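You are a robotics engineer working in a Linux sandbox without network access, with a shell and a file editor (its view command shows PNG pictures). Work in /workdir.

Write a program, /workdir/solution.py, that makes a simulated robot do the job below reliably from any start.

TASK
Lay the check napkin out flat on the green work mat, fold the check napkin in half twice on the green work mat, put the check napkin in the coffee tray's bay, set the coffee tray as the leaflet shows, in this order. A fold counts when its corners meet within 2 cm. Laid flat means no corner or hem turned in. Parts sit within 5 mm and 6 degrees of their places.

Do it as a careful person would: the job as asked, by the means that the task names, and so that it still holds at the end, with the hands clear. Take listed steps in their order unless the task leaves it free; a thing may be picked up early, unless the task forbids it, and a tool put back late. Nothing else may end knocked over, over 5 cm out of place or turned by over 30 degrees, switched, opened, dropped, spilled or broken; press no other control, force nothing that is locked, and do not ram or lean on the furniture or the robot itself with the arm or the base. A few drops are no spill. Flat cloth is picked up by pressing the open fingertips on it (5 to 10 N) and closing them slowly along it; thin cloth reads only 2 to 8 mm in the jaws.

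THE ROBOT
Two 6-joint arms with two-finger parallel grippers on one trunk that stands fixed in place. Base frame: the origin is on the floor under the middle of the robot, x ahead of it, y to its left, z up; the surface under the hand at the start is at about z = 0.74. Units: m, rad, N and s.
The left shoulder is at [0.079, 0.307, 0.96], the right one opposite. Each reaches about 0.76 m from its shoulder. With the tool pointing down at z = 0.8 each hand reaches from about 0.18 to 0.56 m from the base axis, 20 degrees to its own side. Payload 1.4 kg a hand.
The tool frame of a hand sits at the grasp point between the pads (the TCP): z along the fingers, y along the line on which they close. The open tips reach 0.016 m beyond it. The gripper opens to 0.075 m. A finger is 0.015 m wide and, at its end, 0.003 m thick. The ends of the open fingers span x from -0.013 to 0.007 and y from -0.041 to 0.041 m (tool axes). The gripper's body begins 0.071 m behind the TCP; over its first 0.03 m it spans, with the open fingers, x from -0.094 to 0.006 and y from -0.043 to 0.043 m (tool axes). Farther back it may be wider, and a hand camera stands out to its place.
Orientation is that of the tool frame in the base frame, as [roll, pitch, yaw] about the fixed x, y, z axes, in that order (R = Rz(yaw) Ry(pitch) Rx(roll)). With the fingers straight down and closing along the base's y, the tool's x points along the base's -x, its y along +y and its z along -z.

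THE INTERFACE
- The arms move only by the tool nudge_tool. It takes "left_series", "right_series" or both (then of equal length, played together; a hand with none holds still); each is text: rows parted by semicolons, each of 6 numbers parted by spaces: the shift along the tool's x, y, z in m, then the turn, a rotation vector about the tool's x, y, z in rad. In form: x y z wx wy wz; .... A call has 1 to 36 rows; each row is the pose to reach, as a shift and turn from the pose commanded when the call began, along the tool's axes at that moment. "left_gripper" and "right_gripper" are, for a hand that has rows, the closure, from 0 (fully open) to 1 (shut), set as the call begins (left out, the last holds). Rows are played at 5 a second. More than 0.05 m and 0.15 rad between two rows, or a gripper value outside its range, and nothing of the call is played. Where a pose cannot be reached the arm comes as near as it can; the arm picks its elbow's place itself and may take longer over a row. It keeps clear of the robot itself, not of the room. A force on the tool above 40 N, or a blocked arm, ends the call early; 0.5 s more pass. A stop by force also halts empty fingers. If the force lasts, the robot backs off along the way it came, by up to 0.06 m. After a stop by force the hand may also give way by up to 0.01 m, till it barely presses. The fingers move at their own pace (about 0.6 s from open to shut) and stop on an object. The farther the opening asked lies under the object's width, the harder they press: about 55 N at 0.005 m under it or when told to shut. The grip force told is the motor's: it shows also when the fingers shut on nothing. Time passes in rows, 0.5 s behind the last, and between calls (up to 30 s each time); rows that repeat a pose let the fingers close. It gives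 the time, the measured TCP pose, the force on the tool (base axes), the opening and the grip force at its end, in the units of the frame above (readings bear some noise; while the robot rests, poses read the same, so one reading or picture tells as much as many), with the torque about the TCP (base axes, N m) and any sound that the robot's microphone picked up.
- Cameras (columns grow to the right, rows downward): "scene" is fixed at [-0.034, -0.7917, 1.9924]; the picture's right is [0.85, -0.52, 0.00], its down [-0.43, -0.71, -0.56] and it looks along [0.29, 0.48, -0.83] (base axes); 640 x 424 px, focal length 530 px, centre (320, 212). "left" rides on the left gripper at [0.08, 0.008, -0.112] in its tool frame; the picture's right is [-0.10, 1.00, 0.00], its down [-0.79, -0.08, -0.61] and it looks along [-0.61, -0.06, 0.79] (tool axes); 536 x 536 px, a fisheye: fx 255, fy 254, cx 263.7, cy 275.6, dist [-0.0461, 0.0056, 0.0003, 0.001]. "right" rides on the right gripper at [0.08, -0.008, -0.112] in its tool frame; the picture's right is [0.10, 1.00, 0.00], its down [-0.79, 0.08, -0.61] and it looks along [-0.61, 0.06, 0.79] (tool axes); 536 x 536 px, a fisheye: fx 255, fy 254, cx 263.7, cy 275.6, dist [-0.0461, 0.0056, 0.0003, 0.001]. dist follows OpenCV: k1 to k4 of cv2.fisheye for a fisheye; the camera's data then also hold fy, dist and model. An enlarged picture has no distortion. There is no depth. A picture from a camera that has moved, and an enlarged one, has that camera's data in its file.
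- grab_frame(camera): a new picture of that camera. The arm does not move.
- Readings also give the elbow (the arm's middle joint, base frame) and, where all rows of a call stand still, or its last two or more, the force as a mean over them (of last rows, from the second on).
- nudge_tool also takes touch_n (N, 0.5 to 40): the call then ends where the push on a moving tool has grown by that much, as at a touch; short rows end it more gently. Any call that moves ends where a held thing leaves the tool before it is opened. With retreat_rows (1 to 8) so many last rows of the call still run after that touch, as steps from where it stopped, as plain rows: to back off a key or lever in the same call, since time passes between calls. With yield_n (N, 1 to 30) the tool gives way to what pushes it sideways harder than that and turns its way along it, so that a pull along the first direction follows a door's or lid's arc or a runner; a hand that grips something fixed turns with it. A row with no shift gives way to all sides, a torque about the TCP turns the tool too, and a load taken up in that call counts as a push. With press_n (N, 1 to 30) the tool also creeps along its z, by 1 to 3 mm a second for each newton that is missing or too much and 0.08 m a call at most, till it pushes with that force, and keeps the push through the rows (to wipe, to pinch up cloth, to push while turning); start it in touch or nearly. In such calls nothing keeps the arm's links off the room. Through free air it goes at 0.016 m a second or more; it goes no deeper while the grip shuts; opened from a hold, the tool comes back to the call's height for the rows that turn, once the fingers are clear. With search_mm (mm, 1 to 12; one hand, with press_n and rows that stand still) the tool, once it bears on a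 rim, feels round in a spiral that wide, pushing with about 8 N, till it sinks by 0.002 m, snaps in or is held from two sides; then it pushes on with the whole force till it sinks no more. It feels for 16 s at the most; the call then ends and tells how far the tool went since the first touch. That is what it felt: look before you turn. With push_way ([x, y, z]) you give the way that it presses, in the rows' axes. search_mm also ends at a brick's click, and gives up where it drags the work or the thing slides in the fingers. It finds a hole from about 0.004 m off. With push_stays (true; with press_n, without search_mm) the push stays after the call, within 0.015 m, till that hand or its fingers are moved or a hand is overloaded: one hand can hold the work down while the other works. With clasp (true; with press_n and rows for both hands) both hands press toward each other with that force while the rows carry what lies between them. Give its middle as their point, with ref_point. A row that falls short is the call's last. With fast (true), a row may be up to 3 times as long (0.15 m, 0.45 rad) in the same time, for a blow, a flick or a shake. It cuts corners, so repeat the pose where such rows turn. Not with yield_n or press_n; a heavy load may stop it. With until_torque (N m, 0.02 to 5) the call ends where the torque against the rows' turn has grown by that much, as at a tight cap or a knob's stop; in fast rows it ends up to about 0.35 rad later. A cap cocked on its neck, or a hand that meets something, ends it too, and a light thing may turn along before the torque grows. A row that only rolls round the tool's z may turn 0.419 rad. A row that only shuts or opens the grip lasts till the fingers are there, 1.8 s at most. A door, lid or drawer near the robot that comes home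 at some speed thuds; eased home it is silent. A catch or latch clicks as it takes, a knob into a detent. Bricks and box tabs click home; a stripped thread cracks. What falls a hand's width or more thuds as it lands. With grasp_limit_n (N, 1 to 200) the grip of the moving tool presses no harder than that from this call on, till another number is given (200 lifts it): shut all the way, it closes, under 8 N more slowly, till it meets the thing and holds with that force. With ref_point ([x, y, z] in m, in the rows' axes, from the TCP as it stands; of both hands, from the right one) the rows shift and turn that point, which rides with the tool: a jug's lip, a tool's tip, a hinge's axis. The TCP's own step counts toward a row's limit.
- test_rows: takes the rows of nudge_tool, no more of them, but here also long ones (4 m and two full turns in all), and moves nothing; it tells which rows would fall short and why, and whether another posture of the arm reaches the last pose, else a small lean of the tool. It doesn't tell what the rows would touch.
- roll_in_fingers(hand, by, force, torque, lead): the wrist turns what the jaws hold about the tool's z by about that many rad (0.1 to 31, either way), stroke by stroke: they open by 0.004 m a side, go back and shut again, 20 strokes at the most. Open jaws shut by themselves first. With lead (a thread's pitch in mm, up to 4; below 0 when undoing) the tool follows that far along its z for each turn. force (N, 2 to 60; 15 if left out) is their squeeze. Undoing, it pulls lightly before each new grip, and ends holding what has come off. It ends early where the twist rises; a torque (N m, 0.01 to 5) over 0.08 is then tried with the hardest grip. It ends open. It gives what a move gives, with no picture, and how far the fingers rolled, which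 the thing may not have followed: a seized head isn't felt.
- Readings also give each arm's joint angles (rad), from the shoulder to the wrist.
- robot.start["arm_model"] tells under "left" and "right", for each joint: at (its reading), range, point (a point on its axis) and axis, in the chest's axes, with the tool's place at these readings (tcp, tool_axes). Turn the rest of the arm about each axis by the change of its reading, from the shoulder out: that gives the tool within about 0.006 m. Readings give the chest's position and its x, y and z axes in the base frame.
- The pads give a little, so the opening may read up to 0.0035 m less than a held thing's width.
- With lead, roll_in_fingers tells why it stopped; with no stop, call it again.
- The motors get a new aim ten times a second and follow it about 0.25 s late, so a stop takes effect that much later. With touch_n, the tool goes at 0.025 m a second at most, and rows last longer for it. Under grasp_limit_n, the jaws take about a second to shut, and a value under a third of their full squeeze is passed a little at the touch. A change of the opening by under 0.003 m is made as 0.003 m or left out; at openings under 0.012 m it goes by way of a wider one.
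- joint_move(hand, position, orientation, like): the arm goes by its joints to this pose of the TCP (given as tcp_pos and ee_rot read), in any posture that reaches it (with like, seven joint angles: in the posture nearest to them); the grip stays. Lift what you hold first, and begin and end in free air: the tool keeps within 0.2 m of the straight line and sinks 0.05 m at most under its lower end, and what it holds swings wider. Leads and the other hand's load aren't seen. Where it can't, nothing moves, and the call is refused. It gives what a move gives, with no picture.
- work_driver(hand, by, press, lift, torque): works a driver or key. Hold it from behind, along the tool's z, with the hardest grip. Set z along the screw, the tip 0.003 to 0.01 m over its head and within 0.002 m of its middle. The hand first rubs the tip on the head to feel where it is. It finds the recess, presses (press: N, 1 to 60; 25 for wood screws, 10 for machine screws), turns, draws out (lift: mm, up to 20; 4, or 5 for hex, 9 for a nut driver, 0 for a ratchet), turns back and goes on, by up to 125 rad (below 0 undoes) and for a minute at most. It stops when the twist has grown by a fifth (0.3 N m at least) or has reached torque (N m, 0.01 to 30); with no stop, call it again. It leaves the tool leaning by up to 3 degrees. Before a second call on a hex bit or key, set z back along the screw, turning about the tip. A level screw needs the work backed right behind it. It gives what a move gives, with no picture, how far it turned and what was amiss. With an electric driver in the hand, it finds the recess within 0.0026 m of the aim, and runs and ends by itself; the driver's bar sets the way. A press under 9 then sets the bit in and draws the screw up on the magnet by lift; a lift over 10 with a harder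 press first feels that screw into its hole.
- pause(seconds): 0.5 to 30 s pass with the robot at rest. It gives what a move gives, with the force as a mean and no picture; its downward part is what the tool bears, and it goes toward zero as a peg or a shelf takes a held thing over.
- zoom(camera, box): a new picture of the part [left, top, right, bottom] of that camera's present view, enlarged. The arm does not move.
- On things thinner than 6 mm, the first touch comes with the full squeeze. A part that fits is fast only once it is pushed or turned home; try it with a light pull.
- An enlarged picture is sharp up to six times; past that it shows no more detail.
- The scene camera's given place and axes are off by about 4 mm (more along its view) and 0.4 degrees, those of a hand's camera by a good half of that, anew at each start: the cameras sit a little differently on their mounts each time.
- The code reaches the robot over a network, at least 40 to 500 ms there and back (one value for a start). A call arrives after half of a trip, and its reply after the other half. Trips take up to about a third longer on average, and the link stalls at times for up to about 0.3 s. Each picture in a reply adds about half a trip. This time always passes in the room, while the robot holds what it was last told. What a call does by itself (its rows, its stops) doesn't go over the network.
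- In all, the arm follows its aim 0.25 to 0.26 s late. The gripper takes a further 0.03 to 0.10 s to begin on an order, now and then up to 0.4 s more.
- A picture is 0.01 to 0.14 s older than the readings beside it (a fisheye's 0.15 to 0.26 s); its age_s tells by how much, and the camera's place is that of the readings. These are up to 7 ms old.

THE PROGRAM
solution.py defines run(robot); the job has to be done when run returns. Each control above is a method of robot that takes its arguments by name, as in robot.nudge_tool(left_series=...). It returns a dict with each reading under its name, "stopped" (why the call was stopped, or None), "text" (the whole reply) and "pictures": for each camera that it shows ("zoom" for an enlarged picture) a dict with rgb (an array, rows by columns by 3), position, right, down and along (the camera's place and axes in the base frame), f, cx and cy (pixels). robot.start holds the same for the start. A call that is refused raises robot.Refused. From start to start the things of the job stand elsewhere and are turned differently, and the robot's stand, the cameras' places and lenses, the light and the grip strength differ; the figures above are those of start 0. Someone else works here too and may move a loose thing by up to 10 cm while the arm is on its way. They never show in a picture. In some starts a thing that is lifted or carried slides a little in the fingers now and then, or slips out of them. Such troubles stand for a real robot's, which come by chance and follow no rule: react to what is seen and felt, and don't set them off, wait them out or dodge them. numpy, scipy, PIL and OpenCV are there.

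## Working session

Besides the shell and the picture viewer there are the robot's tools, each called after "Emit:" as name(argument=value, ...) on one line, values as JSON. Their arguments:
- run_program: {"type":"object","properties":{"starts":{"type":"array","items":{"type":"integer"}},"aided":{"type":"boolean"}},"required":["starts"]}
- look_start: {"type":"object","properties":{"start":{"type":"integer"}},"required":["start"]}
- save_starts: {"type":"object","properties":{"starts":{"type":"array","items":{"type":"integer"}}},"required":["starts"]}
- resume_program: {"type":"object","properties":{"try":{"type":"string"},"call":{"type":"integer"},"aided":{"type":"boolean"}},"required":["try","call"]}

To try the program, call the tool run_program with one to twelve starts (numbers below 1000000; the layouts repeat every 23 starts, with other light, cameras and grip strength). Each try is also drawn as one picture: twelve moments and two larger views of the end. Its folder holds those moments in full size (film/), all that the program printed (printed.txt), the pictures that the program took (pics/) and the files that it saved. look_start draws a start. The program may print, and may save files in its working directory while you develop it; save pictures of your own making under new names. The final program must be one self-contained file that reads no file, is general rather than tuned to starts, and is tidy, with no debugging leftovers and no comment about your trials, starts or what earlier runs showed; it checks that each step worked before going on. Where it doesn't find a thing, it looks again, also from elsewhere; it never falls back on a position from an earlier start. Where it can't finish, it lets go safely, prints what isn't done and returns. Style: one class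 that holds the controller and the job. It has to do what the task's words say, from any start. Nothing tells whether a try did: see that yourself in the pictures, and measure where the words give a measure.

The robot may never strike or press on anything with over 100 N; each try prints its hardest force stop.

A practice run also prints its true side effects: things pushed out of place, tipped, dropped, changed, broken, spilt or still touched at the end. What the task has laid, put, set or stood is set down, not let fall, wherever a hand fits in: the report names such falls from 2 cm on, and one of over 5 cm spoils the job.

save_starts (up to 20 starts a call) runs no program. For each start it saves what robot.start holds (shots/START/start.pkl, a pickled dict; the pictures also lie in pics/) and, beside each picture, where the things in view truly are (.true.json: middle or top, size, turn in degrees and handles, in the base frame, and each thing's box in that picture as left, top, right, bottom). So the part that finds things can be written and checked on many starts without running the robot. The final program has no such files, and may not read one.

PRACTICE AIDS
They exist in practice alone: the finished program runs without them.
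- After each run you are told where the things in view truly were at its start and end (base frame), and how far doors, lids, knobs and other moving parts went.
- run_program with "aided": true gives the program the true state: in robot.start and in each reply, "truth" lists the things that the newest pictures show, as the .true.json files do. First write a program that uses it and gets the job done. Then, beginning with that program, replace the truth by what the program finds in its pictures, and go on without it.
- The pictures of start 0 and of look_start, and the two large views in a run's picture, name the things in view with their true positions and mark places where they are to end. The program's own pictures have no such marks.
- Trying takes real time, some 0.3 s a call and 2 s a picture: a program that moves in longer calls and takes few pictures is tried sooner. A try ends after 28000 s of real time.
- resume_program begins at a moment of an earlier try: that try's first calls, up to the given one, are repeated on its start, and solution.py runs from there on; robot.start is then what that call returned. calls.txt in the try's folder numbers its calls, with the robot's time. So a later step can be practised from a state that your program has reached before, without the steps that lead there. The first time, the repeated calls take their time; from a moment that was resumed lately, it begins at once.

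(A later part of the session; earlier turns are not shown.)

```bash
cd /workdir && cat src/a_head.py src/k_motion.py
```

```text
"""Lay a napkin flat, fold it twice, put it in the coffee tray's bay and set the tray.

Lengths are in metres. Headings and leans given as plain numbers are in degrees. A hand's pose
is (place of the fingertips, tool axes), both in the base frame and corrected by the calibration.
"""
from itertools import permutations, product

import cv2
import numpy as np
from scipy.ndimage import binary_fill_holes, map_coordinates
from scipy.optimize import least_squares
from scipy.spatial.transform import Rotation

HANDS = ("left", "right")
SIDE = {"left": 1, "right": -1}
UP = np.array([0.0, 0.0, 1.0])
TABLE = 0.74
CLEAR = TABLE + 0.115           # fingertips at this height pass over everything on the mat
MAT_DEPTH = 0.51

# The arms.
TIP = 0.016                     # from the TCP to the fingertips
JAW = 0.075
JOINTS = [0, 1, 3, 4, 5, 6]     # the readings also list a joint that never moves
STIFFNESS = np.array([80.0, 80.0, 80.0, 10.0, 10.0, 10.0])
FRICTION_LAG = np.array([0.004, 0.013, 0.010, 0.008, 0.005, 0.007])
# Balls (x, y, z, radius) that cover a hand, from the fingertips and in the tool's axes.
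BULK = np.array([[-0.015, 0, -0.04, 0.028], [-0.065, 0, -0.085, 0.035], [-0.044, 0, -0.1, 0.055],
                 [-0.06, 0.035, -0.11, 0.035], [-0.06, -0.035, -0.11, 0.035], [-0.044, 0, -0.16, 0.045],
                 [-0.044, 0, -0.21, 0.055], [0.08, 0, -0.128, 0.028]])
TRUNK = 0.172                   # the hands keep ahead of this x
# How far off an arm may be: its joints, its fingertips at the home pose, its camera's mount.
ARM_SPREAD = np.array([0.008, 0.012, 0.016, 0.05, 0.025, 0.04] + [0.003] * 6)

# The coffee tray, in its own frame: x from its middle toward the cork insert.
TRAY_HALF = np.array([0.215, 0.125])
BAY = -0.095
BAY_FLOOR = TABLE + 0.006
CORK_TOP = TABLE + 0.018
RIM = np.array([0.2115, 0.1215])   # from the middle to the rim's crest
CORK_SPAN = (0.020, 0.209, 0.119)
HOLES = {"far left": (0.155, 0.075, 0.023), "far middle": (0.155, 0.0, 0.028),
         "far right": (0.155, -0.075, 0.023), "near left": (0.065, 0.075, 0.026),
         "near middle": (0.065, 0.0, 0.022), "near right": (0.065, -0.075, 0.026)}

# The crockery. A part's profile lists (height, radius) from its foot to its top. The pads
# take it at the height of its grip, where it has its width.
CROCKERY_HALF = np.array([0.18, 0.095])
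CROCKERY_FLOOR = TABLE + 0.005
PARTS = {
    "beaker": {"profile": [(0.002, 0.0242), (0.052, 0.0255)], "mouth": 0.0228, "grip": 0.038, "width": 0.05},
    "lid": {"profile": [(0.005, 0.0265), (0.01, 0.0268)], "mouth": 0, "grip": 0.023, "width": 0.015},
    "pot": {"profile": [(0.002, 0.0262), (0.05, 0.027)], "mouth": 0.0243, "grip": 0.037, "width": 0.054},
    "pourer": {"profile": [(0.002, 0.0203), (0.042, 0.021), (0.066, 0.0175)], "mouth": 0.0143,
               "grip": 0.036, "width": 0.042},
    "tumbler": {"profile": [(0.002, 0.0208), (0.075, 0.0225)], "mouth": 0, "grip": 0.045, "width": 0.044},
}
MOUTH_POINTS = 24
KNOB = 0.028                    # the lid's height with its knob
PLUG = 0.005                    # how far the lid sinks into the pot
LID_SEAT = 0.043                # and how high above the pot's foot it then lies
TAKE_GAP = 0.02                 # how much wider than a part the jaws are as they come down on it
SET_GAP = 0.011                 # and as they leave it
GRIP_FORCE = 35
SAG = 0.012                     # how far an arm may sink under a part's weight
# The leaflet's steps.
SETTING = [("tumbler", "far right"), ("tumbler", "far left"), ("pot", "far middle"), ("lid", "far middle"),
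           ("beaker", "near right"), ("beaker", "near left"), ("pourer", "near middle")]

NAPKIN = 0.328
CHECK = 0.0296                  # the period of its pattern
PINCH = 0.04                    # the jaws' opening that takes up one layer
STUB = 0.04                     # from a corner to a pinch on its hem; nearer, the corner curls
SCOOP = 0.054                   # the jaws' opening that takes all layers at an edge
PLEAT = 0.049                   # how much of the cloth they gather there
CELL = 0.002                    # of the maps in which it is measured

class Trouble(Exception):
    """A step did not work."""


class CoffeeJob:
    """Controls the two arms and does the job."""

    def __init__(self, robot):
        self.robot = robot
        self.reply = robot.start
        self.arms = {hand: self.make_arm(hand) for hand in HANDS}
        self.mounts = {hand: self.mount(hand, robot.start["pictures"][hand]) for hand in HANDS}
        self.goal = {}
        self.sightings = []     # of the cork insert; the calibration rests on them
        self.trays = []         # each pose in which the coffee tray was seen, the present one last
        self.tray_moved = True
        self.mat_edge = None
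        self.crockery = None
        self.tried = []         # where the napkin couldn't be taken hold of
        self.last_step = None   # toward laying it flat
        self.done = 0           # how many of the leaflet's steps
        for hand in HANDS:
            self.take_reading_as_goal(hand)

    # ------------------------------------------------------------ moving

    def make_arm(self, hand):
        model, chest = self.reply["arm_model"][hand], np.array(self.reply["chest position"])
        limits = np.array(model["range"])[JOINTS]
        arm = {"at": np.array(model["at"])[JOINTS], "axis": unit(np.array(model["axis"])[JOINTS]),
               "point": np.array(model["point"])[JOINTS] + chest, "tcp": model["tcp"] + chest,
               "axes": Rotation.from_matrix(np.transpose(model["tool_axes"])).as_matrix(),
               "low": limits[:, 0] + [0.1, 0.1, 0.45, 0.1, 0.1, 0.06],
               "high": limits[:, 1] - [0.1, 0.1, 0.1, 0.07, 0.1, 0.06], "error": np.zeros(12)}
        return {**arm, "home": inverse(arm, [0.35, 0.3 * SIDE[hand], 0.9], pointing(0))[0]}

    def shoulder(self, hand):
        return self.arms[hand]["point"][0, :2]

    def reading(self, hand):
        """Joint angles, TCP and tool axes as the motors tell them."""
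        return (np.array(self.reply[f"{hand}_joint angles"])[JOINTS],
                np.array(self.reply[f"{hand}_tcp_pos"]),
                Rotation.from_euler("xyz", self.reply[f"{hand}_ee_rot"]).as_matrix())

    def corrected(self, hand, reading, error):
        joints, tcp, axes = reading
        model_tcp, model_axes = forward(self.arms[hand], joints[None])[:2]
        tip, true_axes, _ = true_pose(self.arms[hand], joints[None], error)
        return tip[0] + tcp - model_tcp[0], true_axes[0] @ model_axes[0].T @ axes

    def pose(self, hand):
        return self.corrected(hand, self.reading(hand), self.arms[hand]["error"])

    def width(self, hand):
        return self.reply[f"{hand}_grip_width"]

    def take_reading_as_goal(self, hand):
        joints, tcp, axes = self.reading(hand)
        self.arms[hand].update(joints=joints, sent=joints, aim=(tcp, axes), lag=np.zeros(6), pressing=False)
        self.goal[hand] = self.pose(hand)

    def move(self, paths, pace=0.045, hold=0, opening=None, push=None, **options):
        """Lead hands through poses, in step with each other. Paths maps a hand to one pose or to
        a list; opening maps a hand to its jaws' width; push to a force with which it presses
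        on arriving, or all the way if it presses already."""
        paths = {h: path if isinstance(path, list) else [path] for h, path in paths.items()}
        rows = {hand: [self.goal[hand]] for hand in paths}
        for targets in zip(*paths.values()):
            legs = [(rows[hand][-1], target) for hand, target in zip(paths, targets)]
            turns = [rotation_vector(start[1].T @ end[1]) for start, end in legs]
            count = int(np.ceil(max(1, *(length(end[0] - start[0]) / pace for start, end in legs),
                                    *(length(turn) / 0.13 for turn in turns))))
            for hand, (start, end), turn in zip(paths, legs, turns):
                rows[hand] += [(start[0] + share * (end[0] - start[0]), start[1] @ rotation(share * turn))
                               for share in np.arange(1, count + 1) / count]
        plans = {hand: leaning_inverse(self.arms[hand], *map(np.array, zip(*rows[hand][1:])))
                 for hand in paths}
        if not all(reached.all() for _, reached in plans.values()):
            raise Trouble("a pose is out of reach")
        series = {}
        for hand, (joints, _) in plans.items():
            arm, series[hand] = self.arms[hand], []
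            for row in joints:
                arm["lag"] = np.clip(arm["lag"] + row - arm["joints"], -FRICTION_LAG, FRICTION_LAG)
                arm["joints"] = row
                series[hand].append(row + arm["lag"])
            if push and hand in push:
                bends = true_pose(arm, joints, arm["error"])[2][..., :3] @ push[hand] / STIFFNESS
                if arm["pressing"]:
                    series[hand] = list(series[hand] + bends)
                else:
                    series[hand] += [series[hand][-1] + share * bends[-1] for share in (0.5, 1.0)]
            arm["pressing"] = bool(push) and hand in push
            self.goal[hand] = rows[hand][-1]
        count = max(map(len, series.values())) + hold
        self.play({hand: joints + joints[-1:] * (count - len(joints))
                   for hand, joints in series.items()}, opening, **options)

    def play(self, series, opening=None, slips=False, **options):
        """Send rows of joint angles as tool poses, within the limits of a row and of a call."""
        knots = {h: np.array([self.arms[h]["sent"], *rows]) for h, rows in series.items()}
        needs = []
        for hand, joints in knots.items():
            tcp, axes = forward(self.arms[hand], joints)[:2]
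            needs += [length(np.diff(tcp, axis=0)) / 0.047,
                      length(rotation_vector(axes[:-1].transpose(0, 2, 1) @ axes[1:])) / 0.142]
        counts = np.maximum(np.ceil(np.max(needs, 0)), 1).astype(int)
        fine = {hand: np.vstack([np.linspace(a, b, n + 1)[1:] for a, b, n in zip(q, q[1:], counts)])
                for hand, q in knots.items()}
        for hand, width in (opening or {}).items():
            options[f"{hand}_gripper"] = float(np.clip(1 - width / JAW, 0, 1))
        for first in range(0, counts.sum(), 36):
            for hand, joints in fine.items():
                arm, joints = self.arms[hand], joints[first:first + 36]
                tcp, axes = forward(arm, joints)[:2]
                start, frame = arm["aim"]
                rows = np.c_[(tcp - start) @ frame, rotation_vector(frame.T @ axes)]
                options[f"{hand}_series"] = ";".join(" ".join(f"{v:.6f}" for v in row) for row in rows)
                arm.update(sent=joints[-1], aim=(tcp[-1], axes[-1]))
            self.reply = self.robot.nudge_tool(**options)
            if self.reply["stopped"] or (counts.sum() > 1 and any("out of reach" in key for key in self.reply)):
                for hand in series:
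                    self.take_reading_as_goal(hand)
                if slips and "left the tool" in (self.reply["stopped"] or ""):
                    self.pr("SLIP")
                    return self.play({hand: [joints[-1]] for hand, joints in fine.items()})
                raise Trouble(self.reply["stopped"] or "an arm fell short")

    def jaws(self, opening, rows=1, **options):
        self.play({hand: [self.arms[hand]["sent"]] * rows for hand in opening}, opening, **options)

    def settle(self, hands, within=0.002, tries=3):
        """Work against the joints' friction till the fingertips stand over their goals."""
        for _ in range(tries):
            series = {}
            for hand in hands:
                arm, (tip, axes) = self.arms[hand], self.pose(hand)
                want, want_axes, jacobian = (x[0] for x in true_pose(arm, arm["joints"][None], arm["error"]))
                if length((want - tip) * [1, 1, 0.4]) > within:
                    miss = np.linalg.solve(jacobian.T, np.r_[want - tip, rotation_vector(want_axes @ axes.T)])
                    trail = (arm["sent"] - arm["joints"] + miss) * np.sign(miss)
                    lag = np.sign(miss) * np.clip(trail, 0.7 * FRICTION_LAG, 3 * FRICTION_LAG)
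                    arm["lag"] = np.where(np.abs(miss) > 0.002, lag, arm["sent"] - arm["joints"])
                    series[hand] = [arm["joints"] + arm["lag"]]
            if not series:
                return
            self.play(series)

    def raised(self, hand, z=CLEAR):
        tip, axes = self.goal[hand]
        return at_height(tip, max(tip[2], z)), axes

    def travel(self, targets, height=CLEAR, **options):
        """Go up, across and down to poses."""
        self.move({hand: [self.raised(hand, height), (at_height(tip, max(tip[2], height)), axes), (tip, axes)]
                   for hand, (tip, axes) in targets.items()}, **options)

    def parked(self, hand):
        return at_height(self.shoulder(hand) + 0.24 * way(35 * SIDE[hand]), 0.97), pointing(20 * SIDE[hand], 10)

    def stance(self, hand, place, headings, heights=(TABLE, CLEAR), lean_cost=0.7, most_lean=45):
        """The cheapest (heading, lean) in which the hand reaches a place at these heights, or None.
        Headings holds (heading, cost) pairs."""
        bearing = heading_of(place[:2] - self.shoulder(hand))
        options = sorted((cost + lean_cost * lean + 0.1 * abs(wrap(heading - bearing)), wrap(heading), lean)
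                         for heading, cost in headings if abs(wrap(heading - bearing)) < 108
                         for lean in range(0, most_lean + 1, 5))
        if not options:
            return None
        axes = np.array([pointing(heading, lean) for _, heading, lean in options])
        good = (place[0] + axes[:, 0] @ BULK[:, :3].T - BULK[:, 3]).min(1) > TRUNK
        axes = axes @ rotation([0, 0.09, 0])        # pressing bends the wrist
        for z in heights:
            good &= inverse(self.arms[hand], np.tile(at_height(place, z), (len(axes), 1)), axes)[1]
        return options[good.argmax()][1:] if good.any() else None

    def room(self, poses, spare=0.0):
        """How far the arms in these poses stay from the crockery and, less a spare, from each other."""
        balls = []
        for hand, (tip, axes) in poses.items():
            joints = leaning_inverse(self.arms[hand], tip[None], axes[None])[0]
            tip, axes, _ = true_pose(self.arms[hand], joints, self.arms[hand]["error"])
            elbow, wrist = forward(self.arms[hand], joints)[2][0, 2:4]
            balls.append(np.r_[np.c_[tip + BULK[:, :3] @ axes[0].T, BULK[:, 3]],
                               np.c_[np.linspace(elbow, wrist, 6), np.full(6, 0.045)]])
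        every = np.vstack(balls)
        beyond = np.c_[np.abs(unplaced(self.crockery, every)) - CROCKERY_HALF + 0.02, every[:, 2] - TABLE - 0.082]
        gaps = [length(np.maximum(beyond, 0)) - every[:, 3]]
        gaps += [length(a[:, None, :3] - b[:, :3]) - a[:, None, 3] - b[:, 3] - spare for a, b in permutations(balls, 2)]
        return min(gap.min() for gap in gaps)

    def attempt(self, action, *arguments, **options):
        """Whether an action goes through."""
        try:
            action(*arguments, **options)
        except (Trouble, self.robot.Refused) as trouble:
            self.pr("ATTEMPT", trouble)
            return False
        return True

    def withdraw(self):
        """Take the hands to their parking poses. A call that ended early has left the motors'
        aim unknown, so each is given its pose outright."""
        for hand in HANDS + HANDS[:1]:
            self.attempt(self.travel, {hand: self.parked(hand)})
        for hand, arm in self.arms.items():
            tcp, axes = arm["aim"]
            self.attempt(lambda: setattr(self, "reply", self.robot.joint_move(
                hand=hand, position=list(tcp), orientation=list(Rotation.from_matrix(axes).as_euler("xyz")),
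                like=list(np.insert(arm["sent"], 2, 0)))))
            self.pr("SYNC", hand, self.reply["text"][:150].replace("\n", " "), 1000 * (self.pose(hand)[0] - self.goal[hand][0]))

    # ------------------------------------------------------------ looking

    def look(self, camera):
        """A new view, taken at rest; a hand camera's place is corrected by the calibration."""
        for _ in range(4):
            picture = self.robot.grab_frame(camera=camera)["pictures"][camera]
            view = {**picture, "camera": camera,
                    "axes": np.array([picture[axis] for axis in ("right", "down", "along")])}
            if camera == "scene":
                return view
            view.update(reading=self.reading(camera), opening=self.width(camera), mount=self.mount(camera, picture))
            if length(view["mount"][0] - self.mounts[camera][0]) < 0.001:
                break
            self.reply = self.robot.pause(seconds=0.5)
        return self.calibrated(view)

    def mount(self, hand, picture):
        """Where a hand's camera sits, from the fingertips and in the tool's axes."""
        _, tcp, axes = self.reading(hand)
        return ((picture["position"] - tcp) @ axes - [0, 0, TIP],
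                np.array([picture[axis] for axis in ("right", "down", "along")]) @ axes)

    def calibrated(self, view):
        hand = view["camera"]
        if hand == "scene":
            return view
        error = self.arms[hand]["error"]
        tip, axes = self.corrected(hand, view["reading"], error)
        return {**view, "hand": (tip, axes), "position": tip + axes @ (view["mount"][0] + error[9:]),
                "axes": view["mount"][1] @ axes.T}

    def viewpoint(self, hand, place, z=1.03, back=0.10, turn=0.0):
        """A pose from which the hand's camera sees a place clear of the fingers."""
        offset = place[:2] - self.shoulder(hand)
        reach = np.clip(length(offset) - back, 0.2, 0.42)
        lean = 20 + 60 * max(0, length(offset) - back - reach)
        return (at_height(self.shoulder(hand) + reach * unit(offset), z),
                pointing(heading_of(offset) + turn, min(lean, 45)))

    @property
    def tray(self):
        return self.trays[-1]

    def cork_middle(self):
        return placed(self.tray, [np.mean(CORK_SPAN[:2]), 0])

    def rough_trays(self, view, guess, known):
        """Poses from which to fit the coffee tray: where it is thought to be, then where its cork
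        is found. Each comes with the view to use and the share of the outline that must fit."""
        if guess is None:
            area = (0.65, -0.2), (0.2, 0.35), np.arange(-48, 49, 4)
        else:
            area = placed(guess, [np.mean(CORK_SPAN[:2]), 0]), (0.13, 0.13), guess[2] + np.arange(-32, 33, 4)
            if known:
                yield guess, view, 0.7
        trials = [view] if known else [shifted(view, np.r_[np.radians(tilt) * view["axes"][0], 0, 0, 0],
                                               view["hand"][0]) for tilt in (-8, -4, 0, 4, 8)]
        (score, tray), trial = max(((search_cork(t, *area), t) for t in trials), key=lambda found: found[0][0])
        if score > 0.25:
            yield tray, trial, 0.35 if score > 0.65 else 0.55

    def sight_tray(self, view, guess=None):
        """Find the cork insert in a view and add that to the calibration. Tells whether it was found."""
        camera = view["camera"]
        known = camera == "scene" or any(seen["camera"] == camera for seen in self.sightings)
        for tray, trial, needed in self.rough_trays(view, self.tray if guess is None and self.trays else guess, known):
            if camera == "scene":
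                pivot, frame = at_height(tray, CORK_TOP), np.eye(3)
                leeway, noise = [0.002, 0.002, 0.1, 0.03, 0.03, 0.001], [1, 1, 0.008, 0.01, 0.01, 1]
            else:
                frame = trial["axes"].T @ view["mount"][1]
                pivot = trial["position"] - frame @ view["mount"][0]
                leeway, noise = [0.03 if known else 0.1] * 2 + [0.1, 0.03, 0.03, 0.015], [0.006] * 3 + [0.0012] * 3
            change, covariance, share, miss = fit_cork(trial, tray, pivot, np.array(leeway), self.set_parts(tray))
            if share > needed and miss < 0.42:
                break
        else:
            return False
        if not self.trays or (known and (length(tray[:2] - self.tray[:2]) > 0.035
                                         or abs(tray[2] - self.tray[2]) > 8)):
            self.tray_moved = True
        if self.tray_moved:
            self.trays.append(tray)
            self.tray_moved = False
        back = about_z(tray[2]).T
        spreads, directions = np.linalg.eigh(4 * covariance + np.diag(np.square(noise)))
        self.sightings.append({
            "camera": camera, "reading": view.get("reading", (pivot, frame)), "tray": len(self.trays) - 1,
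            "place": back @ (pivot + change[3:] - at_height(tray, 0.0)),
            "axes": back @ rotation(change[:3]) @ frame,
            "weight": (directions / np.sqrt(np.abs(spreads))).T})
        self.calibrate()
        return True

    def calibrate(self):
        """Fit both arms' errors and the coffee tray's poses to the sightings."""
        def misses(state):
            errors, out = dict(zip(HANDS, state[:24].reshape(2, 12))), []
            for arm, error in zip(self.arms.values(), errors.values()):
                at_home = np.diff(forward(arm, arm["home"] + [0 * error[:6], error[:6]])[0], axis=0)[0]
                out.append((error + np.r_[np.zeros(6), at_home, 0, 0, 0]) / ARM_SPREAD)
            for seen in self.sightings:
                tray, camera = state[24:].reshape(-1, 3)[seen["tray"]], seen["camera"]
                place, axes = seen["reading"][-2:]
                if camera != "scene":
                    place, axes = self.corrected(camera, seen["reading"], errors[camera])
                    place = place + axes @ errors[camera][9:]
                turn = about_z(tray[2])
                out.append(seen["weight"] @ np.r_[rotation_vector(turn @ seen["axes"] @ axes.T),
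                                                  turn @ seen["place"] + at_height(tray, 0.0) - place])
            return np.concatenate(out)

        start = np.concatenate([self.arms[hand]["error"] for hand in HANDS] + self.trays)
        scale = np.r_[ARM_SPREAD, ARM_SPREAD, [0.01, 0.01, 2] * len(self.trays)]
        state = least_squares(misses, start, loss="soft_l1", f_scale=2, x_scale=scale, max_nfev=6).x
        self.trays = list(state[24:].reshape(-1, 3))
        for hand, error in zip(HANDS, state[:24].reshape(2, 12)):
            self.arms[hand]["error"] = error

    def survey(self):
        """Find the coffee tray, the mat and the crockery tray, and calibrate both hands."""
        self.travel({hand: self.parked(hand) for hand in HANDS}, opening=dict.fromkeys(HANDS, JAW))
        views = [self.look("scene")]
        self.sight_tray(views[0])
        for hand, other in (("right", "left"), ("left", "right")):
            for attempt, (z, back, turn) in enumerate(((1.03, 0.14, 15), (0.98, 0.06, -15), (1.06, 0.18, 0),
                                                       (0.98, 0.02, 0), (1.06, 0.24, -25))):
                place = self.cork_middle() if self.trays else np.array([0.65, -0.4 + 0.1 * attempt])
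                self.travel({hand: self.viewpoint(hand, place, z, back, turn), other: self.parked(other)}, hold=1)
                views.append(self.look(hand))
                self.sight_tray(views[-1])
                if sum(seen["camera"] == hand for seen in self.sightings) == 2:
                    break
            else:
                raise Trouble(f"the {hand} hand's camera doesn't find the coffee tray")
        for place in ((0.42, 0.25), (0.42, 0.45), (0.5, 0.1)):
            self.travel({"left": self.viewpoint("left", np.array(place))}, hold=1)
            views.append(self.look("left"))
            self.mat_edge, self.crockery, score = survey_mat([self.calibrated(view) for view in views], self.tray)
            self.pr('MAT',self.mat_edge,self.crockery,score)
            if score > 0.5:
                return
        raise Trouble("the crockery tray isn't found")

    # ------------------------------------------------------------ sliding the coffee tray

    def find_tray(self, hand, guess=None):
        for z, back, turn in ((0.96, 0.12, 0), (1.04, 0.16, 20), (1.04, 0.08, -20)):
            cork = placed(self.tray if guess is None else guess, [np.mean(CORK_SPAN[:2]), 0])
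            self.travel({hand: self.viewpoint(hand, cork, z, back, turn)}, hold=1)
            if self.sight_tray(self.look(hand), guess) or self.sight_tray(self.look("scene"), guess):
                return
        raise Trouble("the coffee tray isn't found")

    def rim_grip(self, poses):
        """A place on the bay's rim and the tool's axes, both in the tray's frame, by which the
        right hand can lead the tray through these poses."""
        grips = [((x, side * RIM[1]), 0) for x in (-0.06, -0.11, -0.16) for side in (-1, 1)]
        grips.insert(0 if abs(poses[0][2] - poses[-1][2]) > 45 else len(grips), ((-RIM[0], 0.0), -90))
        for lean in (0, 10, 20, 30):
            for place, turn in grips:
                tips = [at_height(placed(pose, place), z) for pose in poses for z in (TABLE + 0.008, CLEAR)]
                axes = [pointing(pose[2] + turn, lean) for pose in poses for _ in range(2)]
                if min(tip[0] for tip in tips) > 0.2 and inverse(self.arms["right"], tips, axes)[1].all():
                    return np.array(place), pointing(turn, lean)
        raise Trouble("the coffee tray's rim is out of reach")

    def route_to(self, target):
        """Poses of the coffee tray on a way that keeps it clear of what stands farther back. It
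        makes a quarter turn on the right, about the end of its bay."""
        if abs(target[2] - self.tray[2]) > 45:
            stops = [[max(target, self.tray, key=lambda pose: pose[2])[0], -0.31, 90]]
        else:
            nearer = min(self.tray[0], target[0])
            stops = [[nearer, *self.tray[1:]], [nearer, *target[1:]]]
        ends = [np.r_[placed(np.array(pose), [-RIM[0], 0]), pose[2]] for pose in (self.tray, *stops, target)]
        steps = np.vstack([np.linspace(a, b, 7)[1:] for a, b in zip(ends, ends[1:])
                           if length((b - a) * [1, 1, 0.002]) > 0.005])
        return [np.r_[placed(end, [RIM[0], 0]), end[2]] for end in steps]

    def slide_tray(self, target, within=0.02):
        """Slide the coffee tray over the table by its rim to a pose."""
        hand = "right"
        for _ in range(5):
            if length(self.tray[:2] - target[:2]) < within and abs(self.tray[2] - target[2]) < 8:
                return
            route = self.route_to(target)
            place, axes = self.rim_grip([self.tray] + route)

            def on_rim(pose, z=TABLE + 0.0095):
                return at_height(placed(pose, place), z), about_z(pose[2]) @ axes

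            self.travel({hand: on_rim(self.tray, TABLE + 0.07), "left": self.parked("left")},
                        opening={hand: 0.028}, hold=1)
            planned = self.tray
            if not self.sight_tray(self.look(hand)):
                self.find_tray(hand)
                self.travel({hand: on_rim(self.tray, TABLE + 0.07)})
            if length(self.tray[:2] - planned[:2]) > 0.02:
                continue
            self.move({hand: [on_rim(self.tray, TABLE + 0.04), on_rim(self.tray)]}, pace=0.02)
            self.settle([hand], within=0.003, tries=2)
            self.jaws({hand: 0}, grasp_limit_n=200)
            if 0.003 < self.width(hand) < 0.012:
                self.move({hand: [on_rim(pose) for pose in route]}, pace=0.025)
                guess = target
            else:
                guess = self.tray
            self.jaws({hand: 0.022})
            self.tray_moved = True
            self.find_tray(hand, guess)
        raise Trouble("the coffee tray doesn't go where it should")
```

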